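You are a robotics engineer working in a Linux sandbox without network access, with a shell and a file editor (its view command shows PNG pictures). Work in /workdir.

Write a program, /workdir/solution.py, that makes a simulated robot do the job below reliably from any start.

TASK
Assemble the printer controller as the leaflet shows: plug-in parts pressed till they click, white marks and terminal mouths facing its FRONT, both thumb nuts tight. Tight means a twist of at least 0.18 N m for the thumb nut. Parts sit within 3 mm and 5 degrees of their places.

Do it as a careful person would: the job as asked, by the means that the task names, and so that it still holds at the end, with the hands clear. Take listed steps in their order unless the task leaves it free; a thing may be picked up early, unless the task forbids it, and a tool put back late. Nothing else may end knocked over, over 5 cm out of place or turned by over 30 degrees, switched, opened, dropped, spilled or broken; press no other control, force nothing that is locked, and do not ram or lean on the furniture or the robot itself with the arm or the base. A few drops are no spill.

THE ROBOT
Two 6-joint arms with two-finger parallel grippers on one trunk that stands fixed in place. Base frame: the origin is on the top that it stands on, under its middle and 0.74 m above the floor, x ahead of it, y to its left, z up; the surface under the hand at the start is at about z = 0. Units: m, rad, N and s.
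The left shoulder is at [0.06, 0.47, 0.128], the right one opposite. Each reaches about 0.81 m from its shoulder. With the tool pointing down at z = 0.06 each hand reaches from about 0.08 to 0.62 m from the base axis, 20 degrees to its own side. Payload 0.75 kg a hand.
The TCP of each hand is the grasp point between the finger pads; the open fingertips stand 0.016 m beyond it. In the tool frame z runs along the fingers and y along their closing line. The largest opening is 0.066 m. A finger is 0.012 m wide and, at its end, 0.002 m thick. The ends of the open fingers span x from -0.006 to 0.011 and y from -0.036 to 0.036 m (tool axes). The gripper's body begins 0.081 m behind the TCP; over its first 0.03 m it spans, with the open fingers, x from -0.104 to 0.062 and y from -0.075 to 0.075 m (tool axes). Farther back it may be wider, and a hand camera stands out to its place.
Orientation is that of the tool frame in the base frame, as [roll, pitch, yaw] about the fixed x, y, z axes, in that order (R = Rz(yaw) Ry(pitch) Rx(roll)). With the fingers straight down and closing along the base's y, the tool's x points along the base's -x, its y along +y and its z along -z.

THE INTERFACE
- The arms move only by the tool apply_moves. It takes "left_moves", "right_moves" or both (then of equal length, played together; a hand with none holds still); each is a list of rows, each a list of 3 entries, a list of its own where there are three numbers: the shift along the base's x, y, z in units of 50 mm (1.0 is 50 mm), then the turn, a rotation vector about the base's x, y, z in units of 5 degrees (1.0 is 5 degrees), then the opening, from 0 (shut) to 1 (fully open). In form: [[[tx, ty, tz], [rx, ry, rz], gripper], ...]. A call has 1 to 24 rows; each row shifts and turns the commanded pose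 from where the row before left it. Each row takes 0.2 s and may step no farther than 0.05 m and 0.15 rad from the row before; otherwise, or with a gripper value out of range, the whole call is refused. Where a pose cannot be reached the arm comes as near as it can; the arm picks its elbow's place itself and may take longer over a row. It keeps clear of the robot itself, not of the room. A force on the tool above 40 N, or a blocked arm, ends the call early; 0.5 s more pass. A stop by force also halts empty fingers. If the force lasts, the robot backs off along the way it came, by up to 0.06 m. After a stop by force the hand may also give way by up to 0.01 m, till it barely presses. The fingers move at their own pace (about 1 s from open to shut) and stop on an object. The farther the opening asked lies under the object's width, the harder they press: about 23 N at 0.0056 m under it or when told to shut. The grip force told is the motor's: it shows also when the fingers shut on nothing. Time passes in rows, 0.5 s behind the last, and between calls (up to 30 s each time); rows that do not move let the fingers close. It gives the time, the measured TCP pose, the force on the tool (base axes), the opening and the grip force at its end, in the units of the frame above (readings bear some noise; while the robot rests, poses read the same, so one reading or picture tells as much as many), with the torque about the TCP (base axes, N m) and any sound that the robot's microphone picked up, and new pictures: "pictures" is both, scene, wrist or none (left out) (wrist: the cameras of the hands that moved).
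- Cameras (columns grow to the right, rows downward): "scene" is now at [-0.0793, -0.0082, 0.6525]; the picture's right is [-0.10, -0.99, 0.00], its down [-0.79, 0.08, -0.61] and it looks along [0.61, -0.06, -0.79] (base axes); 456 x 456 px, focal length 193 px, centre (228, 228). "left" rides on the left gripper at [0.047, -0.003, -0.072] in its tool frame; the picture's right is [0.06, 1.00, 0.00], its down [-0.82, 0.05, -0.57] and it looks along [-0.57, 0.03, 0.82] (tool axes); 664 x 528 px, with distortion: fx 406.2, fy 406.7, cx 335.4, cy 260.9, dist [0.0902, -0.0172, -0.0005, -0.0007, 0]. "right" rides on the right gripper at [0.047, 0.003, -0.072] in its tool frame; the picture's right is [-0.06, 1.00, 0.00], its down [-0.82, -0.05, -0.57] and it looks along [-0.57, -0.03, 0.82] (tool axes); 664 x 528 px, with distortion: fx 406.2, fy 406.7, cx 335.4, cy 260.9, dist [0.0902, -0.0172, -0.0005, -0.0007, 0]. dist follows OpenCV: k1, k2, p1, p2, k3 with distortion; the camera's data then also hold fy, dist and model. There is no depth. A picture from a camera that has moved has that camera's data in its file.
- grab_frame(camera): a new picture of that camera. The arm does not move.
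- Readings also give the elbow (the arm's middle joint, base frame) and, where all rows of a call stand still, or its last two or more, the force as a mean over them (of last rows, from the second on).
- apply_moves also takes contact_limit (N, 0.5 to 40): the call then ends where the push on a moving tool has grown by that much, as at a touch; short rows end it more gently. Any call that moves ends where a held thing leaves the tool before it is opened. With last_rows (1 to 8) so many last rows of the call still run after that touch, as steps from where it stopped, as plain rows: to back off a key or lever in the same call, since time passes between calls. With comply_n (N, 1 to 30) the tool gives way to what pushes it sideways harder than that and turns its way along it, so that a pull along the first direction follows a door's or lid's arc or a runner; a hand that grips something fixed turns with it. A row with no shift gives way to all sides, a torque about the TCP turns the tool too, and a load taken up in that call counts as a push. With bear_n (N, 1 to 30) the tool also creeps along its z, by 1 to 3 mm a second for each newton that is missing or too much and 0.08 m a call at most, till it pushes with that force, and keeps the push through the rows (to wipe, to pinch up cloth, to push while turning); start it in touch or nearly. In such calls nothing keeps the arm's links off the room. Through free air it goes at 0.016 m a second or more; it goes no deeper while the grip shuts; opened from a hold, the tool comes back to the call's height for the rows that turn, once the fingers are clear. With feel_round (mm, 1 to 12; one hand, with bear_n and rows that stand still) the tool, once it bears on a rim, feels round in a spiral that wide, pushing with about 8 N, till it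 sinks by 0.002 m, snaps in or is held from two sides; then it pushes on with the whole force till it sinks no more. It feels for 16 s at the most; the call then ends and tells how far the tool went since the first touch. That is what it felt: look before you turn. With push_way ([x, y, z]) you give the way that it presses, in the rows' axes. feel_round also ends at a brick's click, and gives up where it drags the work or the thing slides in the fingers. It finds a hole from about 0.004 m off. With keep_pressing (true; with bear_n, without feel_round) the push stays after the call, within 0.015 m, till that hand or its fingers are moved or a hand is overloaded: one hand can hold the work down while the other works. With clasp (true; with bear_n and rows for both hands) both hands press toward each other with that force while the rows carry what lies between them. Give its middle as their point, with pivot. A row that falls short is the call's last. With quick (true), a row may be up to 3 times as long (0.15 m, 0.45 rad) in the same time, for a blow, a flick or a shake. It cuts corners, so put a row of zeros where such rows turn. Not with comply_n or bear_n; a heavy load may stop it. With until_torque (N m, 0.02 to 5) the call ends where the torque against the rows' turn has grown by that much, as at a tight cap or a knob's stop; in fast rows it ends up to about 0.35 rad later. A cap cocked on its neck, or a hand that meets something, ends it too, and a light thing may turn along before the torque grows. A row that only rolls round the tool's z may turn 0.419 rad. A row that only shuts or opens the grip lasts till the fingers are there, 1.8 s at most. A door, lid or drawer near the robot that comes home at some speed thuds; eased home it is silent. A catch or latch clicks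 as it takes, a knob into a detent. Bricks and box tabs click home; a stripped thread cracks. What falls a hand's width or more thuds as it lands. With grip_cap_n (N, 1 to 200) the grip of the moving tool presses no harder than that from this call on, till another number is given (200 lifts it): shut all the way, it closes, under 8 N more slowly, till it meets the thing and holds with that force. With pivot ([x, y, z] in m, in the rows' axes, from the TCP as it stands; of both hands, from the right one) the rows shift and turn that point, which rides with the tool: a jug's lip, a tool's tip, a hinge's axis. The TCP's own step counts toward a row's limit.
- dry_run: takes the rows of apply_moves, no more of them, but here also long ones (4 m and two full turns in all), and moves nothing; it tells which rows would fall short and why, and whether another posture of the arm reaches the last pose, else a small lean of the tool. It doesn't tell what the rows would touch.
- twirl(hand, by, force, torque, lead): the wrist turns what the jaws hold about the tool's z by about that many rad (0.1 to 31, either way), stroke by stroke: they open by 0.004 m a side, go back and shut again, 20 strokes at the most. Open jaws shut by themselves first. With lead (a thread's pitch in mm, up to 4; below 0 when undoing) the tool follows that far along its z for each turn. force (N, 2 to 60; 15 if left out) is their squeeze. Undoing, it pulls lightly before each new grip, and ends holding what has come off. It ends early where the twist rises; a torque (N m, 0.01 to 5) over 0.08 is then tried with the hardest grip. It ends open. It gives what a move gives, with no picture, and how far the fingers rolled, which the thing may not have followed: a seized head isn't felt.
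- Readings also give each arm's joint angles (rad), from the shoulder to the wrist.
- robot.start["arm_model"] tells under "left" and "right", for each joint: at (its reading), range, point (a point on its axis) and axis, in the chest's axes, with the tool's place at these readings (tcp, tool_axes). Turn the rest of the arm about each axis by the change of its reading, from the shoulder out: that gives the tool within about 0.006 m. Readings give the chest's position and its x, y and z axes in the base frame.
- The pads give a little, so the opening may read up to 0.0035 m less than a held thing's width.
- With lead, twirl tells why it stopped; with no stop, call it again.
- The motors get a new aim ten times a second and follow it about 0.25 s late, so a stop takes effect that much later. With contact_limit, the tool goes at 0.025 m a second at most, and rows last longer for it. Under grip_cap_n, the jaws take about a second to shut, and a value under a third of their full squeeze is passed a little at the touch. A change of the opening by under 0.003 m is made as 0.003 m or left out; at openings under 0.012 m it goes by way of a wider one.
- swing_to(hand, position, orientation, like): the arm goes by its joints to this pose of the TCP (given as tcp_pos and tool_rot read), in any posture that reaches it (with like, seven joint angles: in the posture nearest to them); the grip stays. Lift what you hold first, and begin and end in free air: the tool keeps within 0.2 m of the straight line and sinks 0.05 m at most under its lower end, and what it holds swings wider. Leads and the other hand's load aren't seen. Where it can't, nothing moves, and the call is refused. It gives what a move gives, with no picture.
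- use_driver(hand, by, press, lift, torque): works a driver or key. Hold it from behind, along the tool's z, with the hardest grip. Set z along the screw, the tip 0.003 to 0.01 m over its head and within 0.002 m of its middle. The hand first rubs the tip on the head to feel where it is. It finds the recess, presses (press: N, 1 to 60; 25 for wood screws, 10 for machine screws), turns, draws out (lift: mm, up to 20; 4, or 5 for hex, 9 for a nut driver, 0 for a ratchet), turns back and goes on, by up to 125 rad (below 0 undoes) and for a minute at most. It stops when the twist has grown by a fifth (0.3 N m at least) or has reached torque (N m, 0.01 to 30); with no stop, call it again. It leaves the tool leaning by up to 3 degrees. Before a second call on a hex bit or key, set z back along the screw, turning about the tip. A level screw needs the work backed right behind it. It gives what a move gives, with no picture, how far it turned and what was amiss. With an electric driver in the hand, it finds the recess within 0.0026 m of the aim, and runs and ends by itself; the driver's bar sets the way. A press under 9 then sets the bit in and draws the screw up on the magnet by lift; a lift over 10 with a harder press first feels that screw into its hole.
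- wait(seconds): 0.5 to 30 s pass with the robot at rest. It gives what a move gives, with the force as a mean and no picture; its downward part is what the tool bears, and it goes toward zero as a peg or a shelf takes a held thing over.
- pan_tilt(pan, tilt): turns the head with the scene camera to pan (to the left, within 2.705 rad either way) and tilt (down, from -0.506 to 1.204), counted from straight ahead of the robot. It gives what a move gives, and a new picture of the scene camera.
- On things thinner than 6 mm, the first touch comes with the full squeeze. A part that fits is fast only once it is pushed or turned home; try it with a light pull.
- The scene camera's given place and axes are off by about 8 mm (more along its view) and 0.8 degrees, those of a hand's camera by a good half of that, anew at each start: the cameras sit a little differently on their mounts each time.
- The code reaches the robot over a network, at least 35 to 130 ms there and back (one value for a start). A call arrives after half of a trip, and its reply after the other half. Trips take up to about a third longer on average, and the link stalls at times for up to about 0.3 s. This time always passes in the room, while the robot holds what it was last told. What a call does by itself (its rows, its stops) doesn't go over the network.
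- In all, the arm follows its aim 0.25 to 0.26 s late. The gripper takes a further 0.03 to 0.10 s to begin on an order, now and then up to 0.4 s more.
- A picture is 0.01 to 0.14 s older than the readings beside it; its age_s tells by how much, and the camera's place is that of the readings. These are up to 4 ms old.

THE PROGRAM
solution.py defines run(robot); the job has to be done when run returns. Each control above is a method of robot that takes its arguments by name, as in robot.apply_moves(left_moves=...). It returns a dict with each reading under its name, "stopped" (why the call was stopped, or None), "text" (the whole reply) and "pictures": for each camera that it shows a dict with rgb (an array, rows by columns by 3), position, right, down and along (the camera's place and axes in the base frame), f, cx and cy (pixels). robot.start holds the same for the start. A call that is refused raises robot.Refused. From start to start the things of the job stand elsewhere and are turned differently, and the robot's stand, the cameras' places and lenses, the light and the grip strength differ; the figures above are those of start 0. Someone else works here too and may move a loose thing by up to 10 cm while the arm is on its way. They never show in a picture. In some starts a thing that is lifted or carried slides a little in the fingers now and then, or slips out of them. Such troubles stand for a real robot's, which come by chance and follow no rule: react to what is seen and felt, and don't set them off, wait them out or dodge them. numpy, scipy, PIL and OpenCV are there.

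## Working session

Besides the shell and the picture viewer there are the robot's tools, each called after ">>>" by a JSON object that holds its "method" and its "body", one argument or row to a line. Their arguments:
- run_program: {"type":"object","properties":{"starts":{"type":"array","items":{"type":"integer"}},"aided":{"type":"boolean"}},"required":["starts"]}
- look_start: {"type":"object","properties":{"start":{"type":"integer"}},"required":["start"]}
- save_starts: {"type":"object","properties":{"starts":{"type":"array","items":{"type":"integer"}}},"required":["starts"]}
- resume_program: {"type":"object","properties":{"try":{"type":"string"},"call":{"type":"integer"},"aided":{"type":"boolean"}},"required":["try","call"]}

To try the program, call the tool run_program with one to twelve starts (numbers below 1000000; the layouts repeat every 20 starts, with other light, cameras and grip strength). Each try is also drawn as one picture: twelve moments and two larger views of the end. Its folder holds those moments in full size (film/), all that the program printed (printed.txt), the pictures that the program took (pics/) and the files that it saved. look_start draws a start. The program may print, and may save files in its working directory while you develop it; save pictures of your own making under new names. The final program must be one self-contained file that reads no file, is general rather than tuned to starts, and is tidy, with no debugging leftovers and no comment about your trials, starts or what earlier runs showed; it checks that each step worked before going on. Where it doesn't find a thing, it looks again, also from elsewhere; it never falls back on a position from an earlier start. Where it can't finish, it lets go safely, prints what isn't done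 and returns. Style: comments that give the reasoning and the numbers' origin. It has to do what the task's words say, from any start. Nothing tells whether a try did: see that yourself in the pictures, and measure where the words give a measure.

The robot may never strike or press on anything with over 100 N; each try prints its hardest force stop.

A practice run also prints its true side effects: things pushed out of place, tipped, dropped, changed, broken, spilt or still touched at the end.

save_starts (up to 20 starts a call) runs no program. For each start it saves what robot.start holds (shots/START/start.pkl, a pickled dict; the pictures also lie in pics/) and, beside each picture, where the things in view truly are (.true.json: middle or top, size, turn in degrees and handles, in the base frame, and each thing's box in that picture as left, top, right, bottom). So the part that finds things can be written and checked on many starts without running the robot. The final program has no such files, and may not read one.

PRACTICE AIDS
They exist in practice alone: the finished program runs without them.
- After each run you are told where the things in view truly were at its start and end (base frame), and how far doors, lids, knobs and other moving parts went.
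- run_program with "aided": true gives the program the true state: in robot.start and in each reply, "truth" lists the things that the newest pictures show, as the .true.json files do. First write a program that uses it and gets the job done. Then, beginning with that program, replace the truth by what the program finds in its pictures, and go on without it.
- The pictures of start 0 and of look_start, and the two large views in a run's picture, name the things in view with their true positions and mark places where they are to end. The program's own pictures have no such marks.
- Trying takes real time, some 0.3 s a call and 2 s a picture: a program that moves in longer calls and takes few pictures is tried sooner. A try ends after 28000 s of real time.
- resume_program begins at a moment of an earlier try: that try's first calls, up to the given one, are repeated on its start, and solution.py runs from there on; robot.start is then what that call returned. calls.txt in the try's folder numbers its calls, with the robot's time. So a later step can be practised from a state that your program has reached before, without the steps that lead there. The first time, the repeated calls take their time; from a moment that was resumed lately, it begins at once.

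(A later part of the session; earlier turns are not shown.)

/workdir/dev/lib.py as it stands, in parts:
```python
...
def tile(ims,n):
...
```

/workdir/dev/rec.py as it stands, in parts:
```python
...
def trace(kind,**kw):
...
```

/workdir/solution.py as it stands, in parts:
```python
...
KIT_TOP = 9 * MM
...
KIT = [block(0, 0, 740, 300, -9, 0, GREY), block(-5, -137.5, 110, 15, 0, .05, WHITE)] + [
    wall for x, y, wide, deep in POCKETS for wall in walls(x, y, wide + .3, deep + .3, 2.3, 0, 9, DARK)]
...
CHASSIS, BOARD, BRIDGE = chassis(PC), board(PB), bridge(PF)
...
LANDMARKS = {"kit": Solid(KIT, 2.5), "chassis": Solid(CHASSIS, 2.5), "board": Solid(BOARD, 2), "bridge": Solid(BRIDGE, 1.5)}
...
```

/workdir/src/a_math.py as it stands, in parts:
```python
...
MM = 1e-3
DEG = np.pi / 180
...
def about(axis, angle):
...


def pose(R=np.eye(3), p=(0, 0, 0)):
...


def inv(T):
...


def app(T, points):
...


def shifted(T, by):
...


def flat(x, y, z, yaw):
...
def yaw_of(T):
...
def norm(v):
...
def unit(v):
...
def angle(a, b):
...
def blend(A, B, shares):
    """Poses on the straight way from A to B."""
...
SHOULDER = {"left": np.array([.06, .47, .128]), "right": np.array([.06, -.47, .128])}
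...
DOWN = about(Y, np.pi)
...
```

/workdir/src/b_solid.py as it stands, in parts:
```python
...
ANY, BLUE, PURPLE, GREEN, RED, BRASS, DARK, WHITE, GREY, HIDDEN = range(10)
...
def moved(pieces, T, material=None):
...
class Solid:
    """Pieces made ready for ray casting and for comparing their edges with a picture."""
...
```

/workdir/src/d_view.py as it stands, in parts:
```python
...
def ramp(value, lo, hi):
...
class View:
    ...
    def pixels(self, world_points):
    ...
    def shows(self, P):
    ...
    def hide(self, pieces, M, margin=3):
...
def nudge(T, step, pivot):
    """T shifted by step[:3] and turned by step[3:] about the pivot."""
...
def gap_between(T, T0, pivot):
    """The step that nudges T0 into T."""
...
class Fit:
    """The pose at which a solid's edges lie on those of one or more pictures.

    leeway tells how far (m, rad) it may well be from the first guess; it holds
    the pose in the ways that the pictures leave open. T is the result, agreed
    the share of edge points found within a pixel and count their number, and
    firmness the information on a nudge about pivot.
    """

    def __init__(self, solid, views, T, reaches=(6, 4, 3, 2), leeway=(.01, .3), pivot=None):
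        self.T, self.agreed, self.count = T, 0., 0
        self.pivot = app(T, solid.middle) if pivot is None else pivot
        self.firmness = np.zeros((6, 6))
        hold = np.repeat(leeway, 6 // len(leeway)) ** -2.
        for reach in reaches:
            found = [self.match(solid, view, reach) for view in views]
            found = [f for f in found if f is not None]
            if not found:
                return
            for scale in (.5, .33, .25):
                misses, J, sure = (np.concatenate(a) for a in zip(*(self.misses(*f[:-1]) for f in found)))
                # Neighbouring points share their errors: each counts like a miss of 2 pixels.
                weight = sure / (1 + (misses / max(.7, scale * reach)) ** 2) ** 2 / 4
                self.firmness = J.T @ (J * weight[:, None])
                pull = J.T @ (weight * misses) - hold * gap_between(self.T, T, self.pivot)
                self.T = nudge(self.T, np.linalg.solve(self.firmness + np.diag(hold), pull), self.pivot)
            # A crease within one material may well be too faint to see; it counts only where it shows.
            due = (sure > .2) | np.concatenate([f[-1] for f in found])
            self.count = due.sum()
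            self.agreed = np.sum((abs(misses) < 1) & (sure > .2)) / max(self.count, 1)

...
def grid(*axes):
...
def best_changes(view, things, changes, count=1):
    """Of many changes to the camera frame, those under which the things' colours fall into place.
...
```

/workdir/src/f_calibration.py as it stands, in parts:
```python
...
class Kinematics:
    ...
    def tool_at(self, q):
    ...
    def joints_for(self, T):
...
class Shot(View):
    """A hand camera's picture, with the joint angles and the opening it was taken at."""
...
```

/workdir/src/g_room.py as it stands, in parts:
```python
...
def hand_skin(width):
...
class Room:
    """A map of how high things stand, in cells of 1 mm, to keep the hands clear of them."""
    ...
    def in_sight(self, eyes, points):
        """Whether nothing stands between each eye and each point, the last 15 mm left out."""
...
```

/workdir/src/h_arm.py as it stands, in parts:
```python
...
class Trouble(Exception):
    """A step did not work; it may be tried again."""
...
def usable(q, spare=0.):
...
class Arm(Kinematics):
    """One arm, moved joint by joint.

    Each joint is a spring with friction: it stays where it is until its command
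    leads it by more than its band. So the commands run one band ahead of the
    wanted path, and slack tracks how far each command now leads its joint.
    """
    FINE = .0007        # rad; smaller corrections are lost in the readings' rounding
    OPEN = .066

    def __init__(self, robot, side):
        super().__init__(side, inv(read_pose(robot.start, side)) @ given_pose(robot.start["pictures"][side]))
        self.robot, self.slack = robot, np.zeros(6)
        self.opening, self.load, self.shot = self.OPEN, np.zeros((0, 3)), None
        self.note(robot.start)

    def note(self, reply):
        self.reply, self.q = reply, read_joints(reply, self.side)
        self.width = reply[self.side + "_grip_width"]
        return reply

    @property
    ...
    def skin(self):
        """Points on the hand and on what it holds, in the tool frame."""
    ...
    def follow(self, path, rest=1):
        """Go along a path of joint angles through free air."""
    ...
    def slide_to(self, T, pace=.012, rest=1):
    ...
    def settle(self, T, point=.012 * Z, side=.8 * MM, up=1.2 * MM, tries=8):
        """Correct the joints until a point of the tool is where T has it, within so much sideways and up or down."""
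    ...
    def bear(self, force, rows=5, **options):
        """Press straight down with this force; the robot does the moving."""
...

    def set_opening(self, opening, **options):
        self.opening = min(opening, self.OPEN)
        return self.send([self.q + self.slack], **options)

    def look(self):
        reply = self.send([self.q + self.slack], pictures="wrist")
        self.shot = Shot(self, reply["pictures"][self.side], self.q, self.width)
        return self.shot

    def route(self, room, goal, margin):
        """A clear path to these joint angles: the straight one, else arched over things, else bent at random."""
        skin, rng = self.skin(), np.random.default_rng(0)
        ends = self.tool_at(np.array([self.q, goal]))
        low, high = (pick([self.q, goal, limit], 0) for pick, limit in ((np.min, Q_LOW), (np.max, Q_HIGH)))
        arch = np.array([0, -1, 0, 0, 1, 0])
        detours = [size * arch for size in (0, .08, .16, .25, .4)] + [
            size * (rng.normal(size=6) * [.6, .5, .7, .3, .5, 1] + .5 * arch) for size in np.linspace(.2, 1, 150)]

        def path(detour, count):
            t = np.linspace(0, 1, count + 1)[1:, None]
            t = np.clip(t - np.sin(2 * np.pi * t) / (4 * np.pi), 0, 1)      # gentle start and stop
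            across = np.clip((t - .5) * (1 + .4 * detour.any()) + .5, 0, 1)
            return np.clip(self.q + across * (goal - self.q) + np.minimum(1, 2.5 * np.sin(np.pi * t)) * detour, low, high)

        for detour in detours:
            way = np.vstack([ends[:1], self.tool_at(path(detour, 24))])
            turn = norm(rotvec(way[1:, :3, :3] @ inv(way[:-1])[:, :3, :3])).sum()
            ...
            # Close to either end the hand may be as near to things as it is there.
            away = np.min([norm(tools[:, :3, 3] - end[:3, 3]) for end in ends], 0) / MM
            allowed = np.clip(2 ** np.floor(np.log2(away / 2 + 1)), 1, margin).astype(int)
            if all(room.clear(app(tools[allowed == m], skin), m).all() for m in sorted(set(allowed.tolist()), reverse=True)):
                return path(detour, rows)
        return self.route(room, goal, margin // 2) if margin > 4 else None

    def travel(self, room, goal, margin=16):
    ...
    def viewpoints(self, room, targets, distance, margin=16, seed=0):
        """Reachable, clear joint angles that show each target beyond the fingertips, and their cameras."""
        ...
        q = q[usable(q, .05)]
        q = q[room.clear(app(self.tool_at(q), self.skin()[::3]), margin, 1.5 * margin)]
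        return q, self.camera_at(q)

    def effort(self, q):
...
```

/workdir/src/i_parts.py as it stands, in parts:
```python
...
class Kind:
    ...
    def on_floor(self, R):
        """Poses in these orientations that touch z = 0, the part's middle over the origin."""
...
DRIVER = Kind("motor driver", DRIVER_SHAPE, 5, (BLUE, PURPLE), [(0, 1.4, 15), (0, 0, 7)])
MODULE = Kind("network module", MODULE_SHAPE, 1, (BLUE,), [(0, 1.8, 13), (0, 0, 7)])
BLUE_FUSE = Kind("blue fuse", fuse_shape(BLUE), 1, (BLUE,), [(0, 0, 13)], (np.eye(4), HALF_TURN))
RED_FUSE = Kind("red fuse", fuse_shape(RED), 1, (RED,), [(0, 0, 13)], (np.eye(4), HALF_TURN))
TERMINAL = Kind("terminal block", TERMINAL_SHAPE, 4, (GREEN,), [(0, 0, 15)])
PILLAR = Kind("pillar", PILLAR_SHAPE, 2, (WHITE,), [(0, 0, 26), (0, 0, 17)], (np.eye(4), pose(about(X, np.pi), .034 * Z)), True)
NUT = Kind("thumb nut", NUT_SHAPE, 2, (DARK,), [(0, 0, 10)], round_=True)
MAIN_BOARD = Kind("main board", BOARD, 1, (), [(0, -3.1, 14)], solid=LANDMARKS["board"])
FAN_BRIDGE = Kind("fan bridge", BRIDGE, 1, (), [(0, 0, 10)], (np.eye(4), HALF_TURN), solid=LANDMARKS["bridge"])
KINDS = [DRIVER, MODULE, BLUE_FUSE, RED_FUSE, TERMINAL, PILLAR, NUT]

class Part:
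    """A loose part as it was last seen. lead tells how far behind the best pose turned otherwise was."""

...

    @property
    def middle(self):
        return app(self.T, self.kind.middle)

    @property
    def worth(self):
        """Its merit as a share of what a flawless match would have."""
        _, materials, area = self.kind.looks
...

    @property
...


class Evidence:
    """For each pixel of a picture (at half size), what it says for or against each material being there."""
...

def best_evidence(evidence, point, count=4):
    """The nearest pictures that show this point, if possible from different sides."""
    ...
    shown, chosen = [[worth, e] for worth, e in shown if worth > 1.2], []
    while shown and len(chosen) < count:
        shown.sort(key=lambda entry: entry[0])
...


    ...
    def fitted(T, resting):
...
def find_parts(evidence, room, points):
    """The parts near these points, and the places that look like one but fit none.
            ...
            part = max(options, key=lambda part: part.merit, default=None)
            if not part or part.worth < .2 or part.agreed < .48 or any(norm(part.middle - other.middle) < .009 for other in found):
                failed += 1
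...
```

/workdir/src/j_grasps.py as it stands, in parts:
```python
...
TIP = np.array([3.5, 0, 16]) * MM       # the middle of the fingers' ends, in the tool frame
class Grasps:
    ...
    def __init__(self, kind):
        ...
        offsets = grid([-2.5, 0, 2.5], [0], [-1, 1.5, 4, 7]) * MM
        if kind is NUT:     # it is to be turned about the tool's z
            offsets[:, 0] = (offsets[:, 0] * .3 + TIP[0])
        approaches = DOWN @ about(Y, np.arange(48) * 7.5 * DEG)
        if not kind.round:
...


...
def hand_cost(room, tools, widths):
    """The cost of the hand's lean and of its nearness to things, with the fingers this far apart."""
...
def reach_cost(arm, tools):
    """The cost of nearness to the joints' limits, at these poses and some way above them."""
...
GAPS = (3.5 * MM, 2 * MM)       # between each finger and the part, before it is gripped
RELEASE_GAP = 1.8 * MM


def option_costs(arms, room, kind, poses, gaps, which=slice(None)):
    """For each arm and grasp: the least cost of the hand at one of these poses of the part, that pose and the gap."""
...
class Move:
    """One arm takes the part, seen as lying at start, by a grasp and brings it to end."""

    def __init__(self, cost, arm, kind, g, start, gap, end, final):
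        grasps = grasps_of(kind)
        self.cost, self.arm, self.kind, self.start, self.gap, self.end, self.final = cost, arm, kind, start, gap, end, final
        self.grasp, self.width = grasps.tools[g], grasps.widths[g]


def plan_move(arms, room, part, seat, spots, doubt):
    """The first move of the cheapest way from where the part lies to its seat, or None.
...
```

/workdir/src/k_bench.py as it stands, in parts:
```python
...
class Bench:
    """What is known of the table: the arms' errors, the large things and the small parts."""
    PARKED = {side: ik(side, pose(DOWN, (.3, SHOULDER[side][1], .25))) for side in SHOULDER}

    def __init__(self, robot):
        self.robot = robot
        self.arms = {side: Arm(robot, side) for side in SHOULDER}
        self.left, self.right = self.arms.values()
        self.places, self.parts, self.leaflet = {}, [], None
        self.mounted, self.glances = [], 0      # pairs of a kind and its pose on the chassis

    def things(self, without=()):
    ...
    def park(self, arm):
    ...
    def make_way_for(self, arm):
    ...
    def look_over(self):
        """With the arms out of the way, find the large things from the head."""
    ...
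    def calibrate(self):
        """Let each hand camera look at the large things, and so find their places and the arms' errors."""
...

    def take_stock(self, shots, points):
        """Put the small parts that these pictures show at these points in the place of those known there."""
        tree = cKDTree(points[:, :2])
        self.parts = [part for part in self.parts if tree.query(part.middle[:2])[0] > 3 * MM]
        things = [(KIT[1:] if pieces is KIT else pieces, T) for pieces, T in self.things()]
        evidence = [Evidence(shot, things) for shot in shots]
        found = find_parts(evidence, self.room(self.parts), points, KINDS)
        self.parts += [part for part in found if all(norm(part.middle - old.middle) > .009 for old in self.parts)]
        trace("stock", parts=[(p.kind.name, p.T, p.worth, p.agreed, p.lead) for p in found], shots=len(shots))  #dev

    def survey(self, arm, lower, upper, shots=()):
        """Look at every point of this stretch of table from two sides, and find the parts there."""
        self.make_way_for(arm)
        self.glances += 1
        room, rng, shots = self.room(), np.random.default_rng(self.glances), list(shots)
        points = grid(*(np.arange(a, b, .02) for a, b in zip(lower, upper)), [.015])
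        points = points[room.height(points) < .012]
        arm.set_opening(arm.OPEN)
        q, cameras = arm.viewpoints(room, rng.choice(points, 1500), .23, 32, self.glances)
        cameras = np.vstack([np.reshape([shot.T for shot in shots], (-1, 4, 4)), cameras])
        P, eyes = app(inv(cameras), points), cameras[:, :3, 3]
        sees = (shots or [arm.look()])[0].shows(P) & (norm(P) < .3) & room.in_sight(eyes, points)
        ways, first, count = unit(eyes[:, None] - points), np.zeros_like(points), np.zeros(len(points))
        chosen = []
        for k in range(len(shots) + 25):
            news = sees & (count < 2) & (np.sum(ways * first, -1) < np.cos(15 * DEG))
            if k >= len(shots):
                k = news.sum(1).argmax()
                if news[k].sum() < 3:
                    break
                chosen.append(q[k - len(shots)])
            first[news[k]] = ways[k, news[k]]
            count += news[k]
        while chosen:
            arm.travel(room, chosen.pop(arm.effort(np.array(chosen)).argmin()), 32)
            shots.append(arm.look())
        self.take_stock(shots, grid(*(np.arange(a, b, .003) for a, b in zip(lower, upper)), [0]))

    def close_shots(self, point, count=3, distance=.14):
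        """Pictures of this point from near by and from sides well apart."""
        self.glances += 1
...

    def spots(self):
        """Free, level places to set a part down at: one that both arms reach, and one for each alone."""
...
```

View /workdir/pics/a.png

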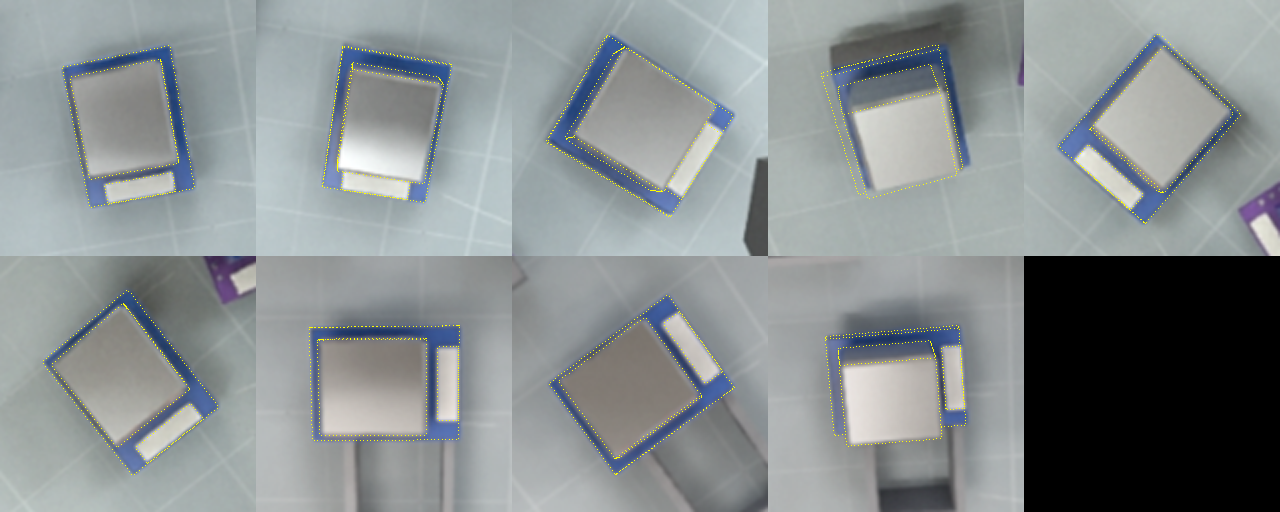

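```bash
cd /workdir && python - <<'E'
s=open('src/i_parts.py').read()
s=s.replace("if not part or part.worth < .2 or part.agreed < .48 or any(norm(part.middle - other.middle) < .009 for other in found):",
"if not part or not part.convincing or any(norm(part.middle - other.middle) < .009 for other in found):")
s=s.replace('''    @property
    def tilt(self):''','''    @property
    def convincing(self):
        """Weak colours will do where the edges fit very well: the module shows only a thin blue rim."""
        return self.worth > .2 and self.agreed > .48 or self.worth > .07 and self.agreed > .65

    @property
    def tilt(self):''')
s=s.replace("def best_evidence(evidence, point, count=4):","def best_evidence(evidence, point):")
s=s.replace('''    while shown and len(chosen) < count:''','''    while shown and len(chosen) < (6 if len(evidence) <= 6 else 4):''')
open('src/i_parts.py','w').write(s)

s=open('src/d_view.py').read()
s=s.replace('''    leeway tells how far (m, rad) it may well be from the first guess; it holds
    the pose in the ways that the pictures leave open. T is the result, agreed''','''    leeway tells how far (m, rad) it may well be from the first guess, or from the
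    expected pose; it holds the pose in the ways that the pictures leave open. T is the result, agreed''')
s=s.replace("leeway=(.01, .3), pivot=None):","leeway=(.01, .3), pivot=None, expected=None):")
s=s.replace("hold * gap_between(self.T, T, self.pivot)","hold * gap_between(self.T, T if expected is None else expected, self.pivot)")
open('src/d_view.py','w').write(s)

s=open('src/h_arm.py').read()
s=s.replace('''    OPEN = .066
''','''    OPEN = .066
    LOW = .05           # a travelling hand stays above any small part, seen or not
''').replace('''    FINE = .0007        # rad; smaller corrections are lost in the readings' rounding
''','')
s=s.replace('''        self.opening, self.load, self.shot = self.OPEN, np.zeros((0, 3)), None
''','''        self.opening, self.load, self.snaps = self.OPEN, np.zeros((0, 3)), 0
''')
s=s.replace('''        self.width = reply[self.side + "_grip_width"]
''','''        self.width = reply[self.side + "_grip_width"]
        self.snaps += any(line.startswith("heard") and ("snap" in line or "click" in line) for line in reply["text"].splitlines())
''')
s=s.replace('''        self.shot = Shot(self, reply["pictures"][self.side], self.q, self.width)
        return self.shot
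''','''        return Shot(self, reply["pictures"][self.side], self.q, self.width)
''')
s=s.replace('''            away = np.min([norm(tools[:, :3, 3] - end[:3, 3]) for end in ends], 0) / MM
            allowed = np.clip(2 ** np.floor(np.log2(away / 2 + 1)), 1, margin).astype(int)
            if all(room.clear(app(tools[allowed == m], skin), m).all() for m in sorted(set(allowed.tolist()), reverse=True)):
''','''            points, away = app(tools, skin), norm(tools[:, None, :3, 3] - ends[:, :3, 3])
            floor = np.minimum(self.LOW, (app(ends, skin)[..., 2].min(1) + away / 2 - .002).min(1))
            allowed = np.clip(2 ** np.floor(np.log2(away.min(1) / MM / 2 + 1)), 1, margin).astype(int)
            if (points[..., 2].min(1) > floor).all() and all(
                    room.clear(points[allowed == m], m, m - .7).all() for m in np.unique(allowed)[::-1].tolist()):
''')
s=s.replace('''        q = q[room.clear(app(self.tool_at(q), self.skin()[::3]), margin, 1.5 * margin)]
''','''        points = app(self.tool_at(q), hand_skin(self.OPEN)[::3])
        q = q[room.clear(points, margin, 1.5 * margin) & (points[..., 2].min(1) > self.LOW)]
''')
s=s.replace('''    def set_opening(''','''    def withdraw(self, room):
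        """Rise till the hand, were it open, and its load have room all round."""
        tools = shifted(self.tool, np.arange(0, .12, .008)[:, None] * Z)
        tools = tools[:1 + np.cumprod(usable(self.joints_for(tools[1:]), -.25)).sum()]
        points = app(tools, np.vstack([hand_skin(self.OPEN), self.skin()]))
        enough = room.clear(points, 8, 10) & (points[..., 2].min(1) > self.LOW)
        if not enough[0] and len(tools) > 1:
            self.slide_to(tools[enough.argmax() or -1], .008)

    def set_opening(''')
open('src/h_arm.py','w').write(s)

s=open('src/k_bench.py').read()
s=s.replace('''        self.places, self.parts, self.leaflet = {}, [], None
        self.mounted, self.glances = [], 0      # pairs of a kind and its pose on the chassis
''','''        self.places, self.leaflet = {}, None
        self.parts, self.hints = [], []     # hints are spots of a part's colour that no part fitted
        self.mounted = []                   # pairs of a kind and its pose on the chassis
        self.glances = 0                    # seeds the choice of viewpoints, so that each look differs
''')
a=s.index('    def take_stock(')
s=s[:a]+'''    def take_stock(self, shots, points):
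        """Put the small parts that these pictures show at these points in the place of those known there."""
        tree = cKDTree(points[:, :2])
        self.parts = [part for part in self.parts if tree.query(part.middle[:2])[0] > 3 * MM]
        self.hints = [hint for hint in self.hints if tree.query(hint[1][:2])[0] > 3 * MM]
        things = [(KIT[1:] if pieces is KIT else pieces, T) for pieces, T in self.things()]
        found, hints = find_parts([Evidence(shot, things) for shot in shots], self.room(self.parts), points)
        self.parts += [part for part in found if all(norm(part.middle - old.middle) > .009 for old in self.parts)]
        self.hints += hints
        trace("stock", parts=[(p.kind.name, p.T, p.worth, p.agreed, p.lead) for p in found], shots=len(shots))  #dev

    def survey(self, lower, upper, distance=.23, shots=()):
        """Look at every point of this stretch of table from two sides, and find the parts there."""
        arm = self.left if lower[1] + upper[1] > .08 else self.right
        self.make_way_for(arm)
        self.glances += 1
        room, rng, shots = self.room(), np.random.default_rng(self.glances), list(shots)
        points = grid(*(np.arange(a, b, .02) for a, b in zip(lower, upper)), [0])
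        points[:, 2] = room.height(points) + .008
        points = points[points[:, 2] < .04]
        arm.set_opening(arm.OPEN)
        q, cameras = arm.viewpoints(room, rng.choice(points, 1500), distance, 32, self.glances)
        cameras = np.vstack([np.reshape([shot.T for shot in shots], (-1, 4, 4)), cameras])
        P, eyes = app(inv(cameras), points), cameras[:, :3, 3]
        sees = (shots or [arm.look()])[0].shows(P) & (norm(P) < distance + .07) & room.in_sight(eyes, points)
        ways, first, count = unit(eyes[:, None] - points), np.zeros_like(points), np.zeros(len(points))
        chosen = []
        for k in range(len(shots) + min(25, len(q))):
            news = sees & (count < 2) & (np.sum(ways * first, -1) < np.cos(15 * DEG))
            if k >= len(shots):
                k = news.sum(1).argmax()
                if news[k].sum() < 3:
                    break
                chosen.append(q[k - len(shots)])
            first[news[k]] = ways[k, news[k]]
            count += news[k]
        while chosen:
            path = arm.route(room, chosen.pop(arm.effort(np.array(chosen)).argmin()), 32)
            if path is not None:
                arm.follow(path)
                shots.append(arm.look())
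        self.take_stock(shots, grid(*(np.arange(a, b, .003) for a, b in zip(lower, upper)), [0]))

    def look_round(self, point):
        """Survey as far as someone may have moved a part, or as it may have bounced."""
        self.survey(point[:2] - .12, point[:2] + .12, .19)

    def close_shots(self, point, count=3, distance=.14, unlike=()):
        """Pictures of this point from near by, from sides well apart from each other and from earlier shots."""
        self.glances += 1
        room, options = self.room(), []
        for arm in self.arms.values():
            if not len(arm.load):
                q, cameras = arm.viewpoints(room, np.tile(point, (1500, 1)), distance, 16, self.glances)
                free = room.in_sight(cameras[:, :3, 3], point[None])[:, 0]
                at_hand = abs(arm.q - self.PARKED[arm.side]).max() > .1
                options.append((min(free.sum(), 300) * (2.5 if at_hand else 1), arm, q[free], unit(cameras[free, :3, 3] - point)))
        _, arm, q, ways = max(options, key=lambda option: option[0])
        if len(q) < 10:
            if distance > .33:
                raise Trouble("a place cannot be looked at")
            return self.close_shots(point, count, distance + .03, unlike)
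        self.make_way_for(arm)
        arm.opening, shots = arm.OPEN, list(unlike)
        for _ in range(count):
            apart = np.min([np.full(len(q), 40 * DEG)] + [angle(ways, shot.T[:3, 3] - point) for shot in shots], 0)
            k = (apart - .15 * arm.effort(q) - ramp(angle(ways, Z), 35 * DEG, 80 * DEG)).argmax()
            arm.travel(room, q[k])
            shots.append(arm.look())
        return shots

    def inspect(self, point, kind):
        """The part of this kind at the point, or None; its neighbours are noted too."""
        points, shots = grid(*[np.arange(-.04, .04, .003)] * 2, [0]), []
        for _ in range(2):
            shots = self.close_shots(point, unlike=shots)
            self.take_stock(shots, points[norm(points) < .04] + point * [1, 1, 0])
            near = [part for part in self.parts if part.kind is kind and norm(part.middle - point) < .03]
            part = min(near, key=lambda part: norm(part.middle - point), default=None)
            if part is None or part.lead > .1 and part.agreed > .55:
                break
        return part

    def searches(self, kind):
        """Look for a kind of part ever farther afield, pausing after each look."""
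        x, y = self.places["chassis"][:2, 3]
        for stretch in (None, self.USUAL, ((x - .1, y - .13), (x + .1, y + .13), .17), ((-.06, .1), (.62, .5)),
                        ((.15, -.7), (.7, -.4)), ((-.06, -.46), (.3, .1), .18), ((.28, -.46), (.62, .1), .18)):
            if stretch:
                yield self.survey(*stretch)
            for colour, point in [hint for hint in self.hints if hint[0] in kind.colours][:6]:
                yield self.inspect(point, kind)

    def solid_of(self, name):
        if name != "chassis":
            return LANDMARKS[name]
        return Solid(CHASSIS + [piece for kind, T in self.mounted for piece in moved(kind.pieces, T)], 2)

    def find_again(self, name, point):
        """Find a large thing within 0.13 m of the point, turned by up to 45 degrees from how it was last seen."""
        solid, last = self.solid_of(name), self.places[name]
        last = flat(*point[:2], last[2, 3], yaw_of(last))
        steps = grid(*[np.arange(-.13, .131, .004)] * 2, np.arange(-45, 46, 3) * DEG)
        moves = pose(about(Z, steps[:, 2]), steps * [1, 1, 0])
        for distance in (.26, .32):
            shots = self.close_shots(point, 2, distance)
            fits = [Fit(solid, shots, self.places[name], (12, 8, 5, 3, 2), (.01, .05))]
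            if fits[0].agreed < .55:
                for shot in shots:
                    M = inv(shot.T) @ last
                    fits += [Fit(solid, shots, shot.T @ change @ M, (16, 12, 8, 5, 3, 2), (.02, .2))
                             for change in best_changes(shot, [(solid, last)], M @ moves @ inv(M), 4)]
            fit = max(fits, key=lambda fit: fit.merit * (fit.count > 150))
            trace("found", name=name, T=fit.T, T0=self.places[name], agreed=fit.agreed, count=fit.count)  #dev
            if fit.agreed > .48 and fit.count > 150:
                self.places[name] = flat(*fit.T[:2, 3], KIT_TOP, yaw_of(fit.T)) if name == "chassis" else fit.T
                return fit.T
        raise Trouble(f"the {name} is not in sight")

'''+s[s.index('    def spots('):]
s=s.replace('''for side in SHOULDER}

    def __init__''','''for side in SHOULDER}
    USUAL = (-.06, -.46), (.58, .2)     # the small parts' half of the kit board and the table round it

    def __init__''')
open('src/k_bench.py','w').write(s)

s=open('src/j_grasps.py').read()
s=s.replace('''    """One arm takes the part, seen as lying at start, by a grasp and brings it to end."""
''','''    """One arm takes the part, seen as lying at start, by a grasp and brings it to end.

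    held is the part's pose in the tool frame: at first as planned, then as seen.
    """
''').replace('''        self.grasp, self.width = grasps.tools[g], grasps.widths[g]
''','''        self.grasp, self.width, self.held = grasps.tools[g], grasps.widths[g], inv(grasps.tools[g])
''')
s=s.replace('''    if kind is NUT:
        seating[..., abs(grasps.tools[:, 2, 2]) < .999] = np.inf
''','''    lean = angle((seat @ grasps.tools)[:, :3, 2], -Z)
    if kind is NUT:
        seating[..., lean > DEG] = np.inf
    elif kind in PLUGS:     # a leaning hand has to let go and take it again to press it
        seating += 1.5 * (lean > PRESSING_LEAN)
''')
s=s.replace('''RELEASE_GAP = 1.8 * MM
''','''RELEASE_GAP = 1.8 * MM
# A push down on leaning fingers bends the soft wrist, and so jams the part.
PRESSING_LEAN = 17 * DEG
''')
open('src/j_grasps.py','w').write(s)
s=open('src/i_parts.py').read()
s=s.replace("KINDS = [DRIVER, MODULE, BLUE_FUSE, RED_FUSE, TERMINAL, PILLAR, NUT]","PLUGS = [DRIVER, MODULE, BLUE_FUSE, RED_FUSE, TERMINAL]\nKINDS = PLUGS + [PILLAR, NUT]")
open('src/i_parts.py','w').write(s)
E
cat > src/m_job.py <<'E'


# -------------------------------------------------------------------- job

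class Seat:
    """A part's place: x, y and z in mm from the middle of the board's top.

    entry is how far above that the part first meets the socket's rim or the stud's end.
    """

    def __init__(self, kind, x, y, z, entry):
        self.kind, self.on_board, self.entry = kind, pose(p=np.array([x, y, z]) * MM), entry * MM


BOARD_ON_CHASSIS = pose(p=.016 * Z)
# In the leaflet's order. The red fuse goes before the blue one, which would be in the leaning hand's way.
SEATS = ([Seat(MAIN_BOARD, 0, 0, 0, 52)] + [Seat(DRIVER, *socket, 1.5, 5.5) for socket in DRIVER_SOCKETS]
         + [Seat(RED_FUSE, *RED_SOCKET, 1.5, 6), Seat(BLUE_FUSE, *BLUE_SOCKET, 1.5, 6), Seat(MODULE, *MODULE_SOCKET, 1.5, 5.5)]
         + [Seat(TERMINAL, *socket, .8, 6.7) for socket in TERMINAL_SOCKETS]
         + [Seat(PILLAR, *stud, 0, 50) for stud in STUDS] + [Seat(FAN_BRIDGE, 0, 40, 34, 16)]
         + [Seat(NUT, *stud, 38, 12) for stud in STUDS])
LARGE = {MAIN_BOARD: "board", FAN_BRIDGE: "bridge"}
CATCH = 3 * MM      # a plug sinks freely into its socket till it is this far from home


class Job(Bench):
    """The assembly, seat by seat. Each move begins with a fresh look, so any of them can simply be done again."""

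    def __init__(self, robot):
        super().__init__(robot)
        self.done = []
        self.move = None        # the move whose part is in the fingers
        self.focus = None       # the kind and the place last worked on: where to look after a mishap
        self.in_hand = None     # where the part was last put down or seen, and whether that was seen just now
        self.presses = 0        # full presses on the present seat

    # ---- seeing

    def place_of(self, seat):
        """Sockets are where the board has come to lie; the studs belong to the chassis."""
        board = self.mounted[0][1] if seat.kind in PLUGS else BOARD_ON_CHASSIS
        return self.places["chassis"] @ board @ seat.on_board

    def sight_seat(self, seat, shots):
        """The seat's pose as these pictures have it, which takes in the small errors of the arm that took them.

        The board has some play in the chassis, so only the one that bears the seat is fitted.
        """
        own = [(BOARD if kind is MAIN_BOARD else kind.pieces, T, kind in PLUGS + [MAIN_BOARD]) for kind, T in self.mounted]
        pieces = [piece for pieces, T, on_board in [(CHASSIS, np.eye(4), False)] + own
                  for piece in moved(pieces, T, None if on_board == (seat.kind in PLUGS) else ANY)]
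        chassis, whole = self.places["chassis"], self.solid_of("chassis")
        leeway = (.005, .005, .001, .003, .003, .03)
        fit = Fit(whole, shots, chassis, (12, 8, 5, 3), leeway)
        trace("chassis", T=fit.T, T0=chassis, agreed=fit.agreed, count=fit.count)  #dev
        if fit.count < 150:     # hidden by what the hand holds
            return self.place_of(seat)
        if fit.agreed < .35:
            raise Trouble("the chassis is not where it was")
        bearer = [(BOARD, self.mounted[0][1])] if seat.kind in PLUGS else [(CHASSIS, np.eye(4))]
        solid = Solid([piece for pieces, T in bearer for piece in moved(pieces, T)], 1.2)
        for shot in shots:
            for kind, T in self.mounted[seat.kind in PLUGS:]:
                shot.hide(kind.pieces, inv(shot.T) @ fit.T @ T, 2)
        fine = Fit(solid, shots, fit.T, (4, 3, 2), (.001, .001, .0004, .002, .002, .005))
        trace("chassis", T=fine.T, T0=fit.T, agreed=fine.agreed, count=fine.count)  #dev
        self.places["chassis"] = flat(*fit.T[:2, 3], KIT_TOP, yaw_of(fit.T))
        return (fine.T if fine.count > 100 and fine.agreed > .5 else fit.T) @ inv(self.places["chassis"]) @ self.place_of(seat)

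    def choose(self, kind):
        """A loose part of this kind, freshly seen from near by; best the one last handled."""
        if kind in LARGE:
            return Part(kind, self.find_again(LARGE[kind], self.places[LARGE[kind]][:3, 3]))
        searches = self.searches(kind)
        for _ in range(60):
            known = [part for part in self.parts if part.kind is kind]
            if known:
                part = max(known, key=lambda part: part.agreed + part.worth / 2 - part.tilt / 4 + self.urgency(part))
                part = part if part is self.standing else self.inspect(part.middle, kind)
                if part:
                    return part
            elif next(searches, False) is False:
                break
        raise Hopeless(f"no {kind.name} is to be found")

    def urgency(self, part):
        """A part that lies on the board goes first, then one that was just put down; one that gave trouble goes last."""
        on_board = (abs(app(inv(self.places["chassis"]), part.middle)[:2]) < [.1, .066]).all()
        return 4 * on_board + sum(worth for point, worth in self.handled if norm(point - part.middle) < .02)

    def see_held(self, thorough=False):
        """Update the part's pose in the fingers; returns the picture without the part's pixels.

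        Between the pads it can only have slid, or turned about the closing line. The
        hand's own aim is trusted for as long as the picture bears it out.
        """
        move = self.move
        arm, solid, shot = move.arm, move.kind.solid, move.arm.look()
        if arm.width < move.width - 4 * MM:
            raise Trouble(f"the {move.kind.name} has slipped")
        view = copy.copy(shot)
        view.T = arm.mount
        fit = near = Fit(solid, [view], move.held, (8, 5, 3, 2), (.0007, .0005, .0007, .015, .04, .015), TIP)
        if thorough or near.agreed < move.agreed - .1:
            slides = grid([-.004, 0, .004], [0], [-.005, 0, .005], [0], np.arange(-30, 31, 15) * DEG, [0])
            starts = [nudge(move.held, slide, TIP) for slide in slides]
            best = max((Fit(solid, [view], T, (14, 10, 6, 4), (.003, .0005, .003, .015, .15, .015), TIP) for T in starts),
                       key=lambda fit: fit.merit)
            best = Fit(solid, [view], best.T, (4, 3, 2), (.001, .0005, .001, .015, .05, .015), TIP)
            fit = best if best.agreed > near.agreed + .08 and best.count > .6 * near.count else near
        trace("held", T=fit.T, T0=move.held, agreed=fit.agreed, count=fit.count, width=arm.width, near=near.agreed)  #dev
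        if fit.agreed < .3:
            raise Trouble(f"it is unclear how the {move.kind.name} sits in the fingers")
        change = gap_between(fit.T, move.held, TIP)
        if thorough or norm(change[:3]) > .4 * MM or norm(change[3:]) > 2 * DEG:
            move.held, move.agreed = fit.T, fit.agreed
        shot.hide(move.kind.pieces, inv(arm.mount) @ fit.T)
        arm.load = app(move.held, move.kind.skin)
        return shot

    # ---- taking and putting

    def backed_off(self, move, tool, by):
        """The tool pose drawn back along the fingers till their ends are this far short of the part."""
        points = app(move.held, move.kind.skin)
        return tool @ pose(p=(points[norm(points[:, :2]) < .025, 2].min() - TIP[2] - by) * Z)

    def grip(self, part, move):
        """Go to the part, look once more, since it may have been moved meanwhile, and close on it."""
        arm, kind = move.arm, move.kind
        self.make_way_for(arm)
        arm.opening = move.width + 2 * move.gap
        arm.travel(self.room(), arm.joints_for(self.backed_off(move, move.start @ move.grasp, .02)))
        fit = Fit(kind.solid, [arm.look()], move.start, (6, 4, 3, 2), (.0007, .02))
        trace("before", T=fit.T, T0=move.start, agreed=fit.agreed, count=fit.count)  #dev
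        if fit.agreed < .35:
            raise Trouble(f"the {kind.name} is not where it was")
        tool = fit.T @ move.grasp
        near = self.backed_off(move, tool, .004)
        arm.slide_to(near, .006)
        arm.settle(near, up=3 * MM)
        for T in blend(near, tool, [.6, 1]):
            arm.slide_to(T, .004)
        arm.settle(tool, side=1.2 * MM, tries=5)
        miss = gap_between(inv(arm.tool) @ fit.T, move.held, TIP)
        arm.set_opening(0)
        trace("gripped", width=arm.width, due=move.width, slip=miss)  #dev
        # The pads give, so the opening reads about 1 mm under the part's width.
        if abs(arm.width + MM - move.width) > 2.5 * MM or norm(miss[:3]) > 5 * MM:
            self.let_go(move, move.gap)
            raise Trouble(f"the fingers missed the {kind.name}")
        move.held = nudge(move.held, miss * [1, 0, 1, 0, 1, 0], TIP)
        arm.load, self.move = app(move.held, kind.skin), move
        self.parts = [other for other in self.parts if other is not part]
        self.absent = LARGE.get(kind)

    def let_go(self, move, gap):
        arm = move.arm
        arm.set_opening(max(move.width, arm.width) + 2 * gap)
        arm.load, self.move = np.zeros((0, 3)), None
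        arm.slide_to(self.backed_off(move, arm.tool, .006), .005)

    def best_end(self, ends, extra=0):
        """Of these poses of the part, the one that suits the hand best as it now holds it; None if none will do."""
        move = self.move
        tools = ends @ inv(move.held)
        cost = (hand_cost(self.room(), tools, np.full(len(ends), move.width + 2 * RELEASE_GAP)) + reach_cost(move.arm, tools)
                + extra - .3 * (norm(gap_between(ends, move.end, move.end[:3, 3])[:, 3:]) < .1))
        return cost.argmin() if np.isfinite(cost.min()) else None

    def somewhere(self):
        """Where to put the held part down if it can't go where it was meant to."""
        move = self.move
        if move.kind in LARGE:
            return move.start
        rests = [(release, 1 - tipping + tilt) for rest, tipping in move.kind.rests for release, tilt in move.kind.releases(rest, tipping)]
        rests.append((move.kind.on_floor((move.arm.tool @ move.held)[:3, :3]), 3))
        rests.append((move.kind.on_floor(DOWN @ move.held[:3, :3]), 4))
        places = [flat(*spot, yaw) for spot in self.spots() for yaw in np.arange(12) * 30 * DEG]
        ends = np.array([place @ rest for place in places for rest, _ in rests])
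        k = self.best_end(ends, np.tile([cost for _, cost in rests], len(places)))
        return move.start if k is None else ends[k]

    def set_down(self, end, watching=True):
        move = self.move
        arm = move.arm
        arm.travel(self.room(), arm.joints_for(shifted(end, .025 * Z) @ inv(move.held)))
        if watching:
            self.see_held()
            if self.best_end(end[None]) is None:
                raise Trouble(f"the {move.kind.name} has turned in the fingers")
        tool = end @ inv(move.held)
        arm.slide_to(shifted(tool, .006 * Z), .005)
        arm.settle(shifted(tool, .005 * Z), side=2 * MM, up=2 * MM)
        arm.slide_to(shifted(tool, -MM * Z), .002)
        arm.settle(shifted(tool, -.5 * MM * Z), side=2 * MM, tries=3)
        self.let_go(move, GAPS[0])
        self.leave(move.kind, end)
        self.handled.append((app(end, move.kind.middle), 2))
        arm.withdraw(self.room())

    def leave(self, kind, T):
        """Note that a part now lies loose about here."""
        self.focus = kind, app(T, kind.middle)
        if kind in LARGE:
            self.places[LARGE[kind]], self.absent = T, None
        else:
            self.parts.append(Part(kind, T))

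    # ---- seating

    def line_up(self, seat):
        """Bring the part just over its seat, looking at both on the way down; returns the part's pose when seated."""
        move, place = self.move, self.place_of(seat)
        arm, turn = move.arm, None
        # The first look is from above the studs' ends, in case the chassis has been moved.
        for height in (max(.056 - seat.on_board[2, 3], seat.entry + .012), seat.entry + .004, seat.entry + .004):
            held, k = move.held, self.best_end(place @ move.kind.turns)
            if k is None:
                raise Trouble(f"the {move.kind.name} cannot be seated as it is held")
            first, turn, move.end = turn is None, move.kind.turns[k], place @ move.kind.turns[k]
            tools = shifted(move.end, np.linspace(height, seat.entry + .004, 8)[:, None] * Z) @ inv(held)
            tool = tools[usable(arm.joints_for(tools), -.1).argmax()]
            if norm(tool[:3, 3] - arm.tool[:3, 3]) > .005 or first:
                arm.travel(self.room(), arm.joints_for(tool))
            if not first:
                arm.settle(tool, held[:3, 3], up=1.5 * MM)
            seen = self.sight_seat(seat, [self.see_held()])
            shift, place = norm(seen[:3, 3] - place[:3, 3]), seen
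            if not first and move.held is held and shift < 2 * MM:
                break
        return place @ turn

    def height_over(self, end, what):
        move = self.move
        trace("state", what=what, T=inv(pose(self.places["chassis"][:3, :3], end[:3, 3])) @ move.arm.tool @ move.held @ inv(end) @ pose(self.places["chassis"][:3, :3], end[:3, 3]), text=move.arm.reply["text"], stopped=move.arm.reply["stopped"])  #dev
        return (move.arm.tool @ move.held)[2, 3] - end[2, 3]

    def press(self):
        """Press a plug till it snaps home; at most 25 N are needed, and the robot stops at 40 N."""
        arm = self.move.arm
        self.presses += 1
        for _ in range(2):
            if not arm.snaps:
                arm.bear(28, rows=12)
                self.height_over(self.move.end, "pressed")  #dev
        arm.bear(2)
        self.height_over(self.move.end, "eased")  #dev

    def enter(self, seat):
        """Lower the part into its socket or onto its stud; whether it went in."""
        move = self.move
        arm, end = move.arm, self.line_up(seat)
        move.end, tool = end, shifted(end, (seat.entry + .002) * Z) @ inv(move.held)
        lower_end = app(inv(end @ inv(move.held)), app(end, move.kind.middle) * [1, 1, 0] + end[2, 3] * Z)
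        arm.settle(tool, lower_end, side=.4 * MM, tries=10)
        self.height_over(end, "hover")
        arm.slide_to(shifted(tool, -.006 * Z), .002)
        self.height_over(end, "lowered")
        if seat.kind is NUT:
            arm.bear(4, rows=6)
            self.height_over(end, "borne")
            return True
        # On the rim it would stay at the entry, but for the hand's give of about 0.1 mm a newton.
        inside = seat.entry - (1.7 * MM if seat.kind in PLUGS else 3.5 * MM)
        for options in ({"rows": 6}, {"feel_round": 2.5}):
            if self.height_over(end, "at") > inside - MM:
                arm.bear(5, **options)
            if self.height_over(end, "borne") < inside or arm.snaps:
                return True
        return False

    def insert(self, seat):
        move = self.move
        arm, kind = move.arm, move.kind
        for _ in range(3):
            if self.enter(seat):
                lean = angle(arm.tool[:3, 2], -Z)
                if kind not in PLUGS or lean > PRESSING_LEAN + 3 * DEG:
                    break
                self.press()
                if arm.snaps or self.height_over(move.end, "after") < CATCH + MM:
                    break
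            arm.withdraw(self.room())
            self.see_held(True)
        else:
            raise Trouble(f"the {kind.name} does not go in")
        if kind is NUT:
            self.screw_down()
        elif kind not in PLUGS:
            arm.slide_to(shifted(arm.tool, -(self.height_over(move.end, "on") - 2 * MM) * Z), .004)
            arm.bear(4, rows=6)
            self.height_over(move.end, "down")

    def screw_down(self):
        arm = self.move.arm
        for _ in range(6):
            arm.note(self.robot.twirl(hand=arm.side, by=25, lead=1, torque=.3))
            arm.slack, arm.opening = np.zeros(6), arm.width
            self.height_over(self.move.end, "twirled")
            arm.look()  #dev
            if "twist" in arm.reply["text"] or self.height_over(self.move.end, "x") < -2 * MM:
                break
        self.tight = True

    def check(self, seat, snapped):
        """Whether the part that was just let go sits in its seat. If not, it is noted as a loose one."""
        kind, nominal = seat.kind, self.place_of(seat)
        shots = self.close_shots(app(nominal, kind.middle), 2, .2 if kind in LARGE else .14)
        clear = [copy.copy(shot) for shot in shots]
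        for shot in clear:
            shot.hide(kind.pieces, inv(shot.T) @ nominal, 5)
        place = self.sight_seat(seat, clear)
        lifts = (0, CATCH, seat.entry) if kind in PLUGS else (0, .004, seat.entry)
        fit = max((Fit(kind.solid, shots, shifted(place, lift * Z), (8, 5, 3, 2), (.002, .05)) for lift in lifts), key=lambda fit: fit.merit)
        off = app(inv(place), app(fit.T, kind.middle)) - kind.middle
        trace("result", T=inv(place) @ fit.T, agreed=fit.agreed, off=off)  #dev
        level = fit.agreed > .4 and norm(off[:2]) < 2.5 * MM and kind.apart(fit.T, place) < 5 * DEG
        if kind in PLUGS:
            seated = snapped or level and off[2] < MM and self.presses > 2
        else:
            seated = level and off[2] < 2 * MM and (kind is not NUT or self.tight)
        if seated:
            self.mounted.append((kind, inv(self.places["chassis"]) @ (
                self.place_of(seat) @ inv(place) @ flat(*fit.T[:2, 3], place[2, 3], yaw_of(fit.T)) if kind in LARGE else self.place_of(seat))))
            if kind in LARGE:
                del self.places[LARGE[kind]]
            self.absent = None
            return True
        self.leave(kind, fit.T if fit.agreed > .4 else shifted(place, seat.entry * Z))
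        if fit.agreed <= .4:
            raise Trouble(f"the {kind.name} is not in its seat")
        self.standing = self.parts[-1] if kind not in LARGE else None
        return False

    def stands_in(self, part, seat):
        place = self.place_of(seat)
        off = app(inv(place), part.middle) - part.kind.middle
        return norm(off[:2]) < 3.5 * MM and off[2] < seat.entry - .5 * MM and part.kind.apart(part.T, place) < 20 * DEG

    def advance(self, seat, doubt):
        """Make one move toward filling this seat; whether it is filled then."""
        kind = seat.kind
        part, self.standing = self.choose(kind), None
        self.focus, started = (kind, part.middle), kind in PLUGS + [NUT] and self.stands_in(part, seat)
        move = plan_move(list(self.arms.values()), self.room([part, LARGE.get(kind)]), part, self.place_of(seat),
                         [] if started else self.spots(), doubt)
        if move is None:
            raise Trouble(f"there is no way to take the {kind.name}")
        trace("move", name=kind.name, cost=move.cost, side=move.arm.side, start=move.start, end=move.end, grasp=move.grasp, final=move.final, gap=move.gap, width=move.width, tilt=part.tilt)  #dev
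        arm = move.arm
        self.grip(part, move)
        arm.snaps = 0
        if started:
            self.screw_down() if kind is NUT else self.press()
        else:
            arm.slide_to(shifted(arm.tool, .02 * Z), .005)
            arm.withdraw(self.room())
            self.see_held(True)
            if not move.final:
                self.set_down(move.end)
                return False
            self.insert(seat)
        self.let_go(move, RELEASE_GAP)
        self.focus = kind, app(move.end, kind.middle)
        room = Room([(kind.pieces, shifted(move.end, CATCH * Z))], self.room())
        arm.withdraw(room)
        return self.check(seat, arm.snaps > 0)

    def recover(self):
        """After a mishap: get clear, empty the hand, and look again at all that may have changed."""
        move = self.move
        if move and move.arm.width < 2 * MM:
            move.arm.load, self.move = np.zeros((0, 3)), None
            self.leave(move.kind, flat(*(move.arm.tool @ move.held)[:2, 3], move.start[2, 3], yaw_of(move.arm.tool @ move.held)))
        for arm in self.arms.values():
            arm.withdraw(self.room())
        self.find_again("chassis", self.places["chassis"][:3, 3])
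        if self.move:
            self.make_way_for(move.arm)
            try:
                self.see_held(True)
            except Trouble:
                pass    # it is put down as it was last seen
            self.set_down(self.somewhere(), False)
        elif self.focus and self.focus[0] not in LARGE:
            self.handled.append((self.focus[1], -.5))
            self.look_round(self.focus[1])

    def fill(self, seat):
        self.presses, self.tight, self.handled, self.standing = 0, False, [], None
        troubles, troubled = 0, False
        for _ in range(14):
            try:
                if troubled:
                    self.recover()
                    troubled = False
                if self.advance(seat, .5 * troubles):
                    return self.done.append(seat)
            except (Trouble, self.robot.Refused) as trouble:
                print(f"{seat.kind.name}: {trouble}")
                trace("trouble", text=str(trouble))  #dev
                troubles, troubled = troubles + 1, True
        raise Hopeless(f"the {seat.kind.name} could not be seated")

    def prepare(self):
        self.look_over()
        shots = self.calibrate()
        self.survey(*self.USUAL, shots=[shot for shot in shots if shot.arm is self.right])

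    def finish(self):
        """Leave the hands empty and clear."""
        for arm in self.arms.values():
            arm.withdraw(self.room())
            self.park(arm)
E
python - <<'E'
s=open('/workdir/src/m_job.py').read()
s=s.replace("        self.in_hand = None     # where the part was last put down or seen, and whether that was seen just now\n","")
s=s.replace("""        own = [(BOARD if kind is MAIN_BOARD else kind.pieces, T, kind in PLUGS + [MAIN_BOARD]) for kind, T in self.mounted]
        pieces = [piece for pieces, T, on_board in [(CHASSIS, np.eye(4), False)] + own
                  for piece in moved(pieces, T, None if on_board == (seat.kind in PLUGS) else ANY)]
""","")
s=s.replace("""        bearer = [(BOARD, self.mounted[0][1])] if seat.kind in PLUGS else [(CHASSIS, np.eye(4))]
        solid = Solid([piece for pieces, T in bearer for piece in moved(pieces, T)], 1.2)
        for shot in shots:
            for kind, T in self.mounted[seat.kind in PLUGS:]:
                shot.hide(kind.pieces, inv(shot.T) @ fit.T @ T, 2)
""","""        things = [(CHASSIS, np.eye(4))] + [(kind.pieces, T) for kind, T in self.mounted]
        bearer = int(seat.kind in PLUGS)
        solid = Solid([piece for k, (pieces, T) in enumerate(things) for piece in moved(pieces, T, None if k == bearer else UNSURE)], 1.2)
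""")
open('/workdir/src/m_job.py','w').write(s)
s=open('/workdir/src/b_solid.py').read()
print([l for l in s.splitlines() if 'HIDDEN' in l])
E
```

```text
['ANY, BLUE, PURPLE, GREEN, RED, BRASS, DARK, WHITE, GREY, HIDDEN = range(10)', '        counts = np.round(norm(along) / (step * MM)).astype(int) * (self.materials[sides[:, 0]] != HIDDEN)', '        unseen = (material[0] == material[1]) & (flush | (face < 0).all(0)) | (material == HIDDEN).any(0)']
```

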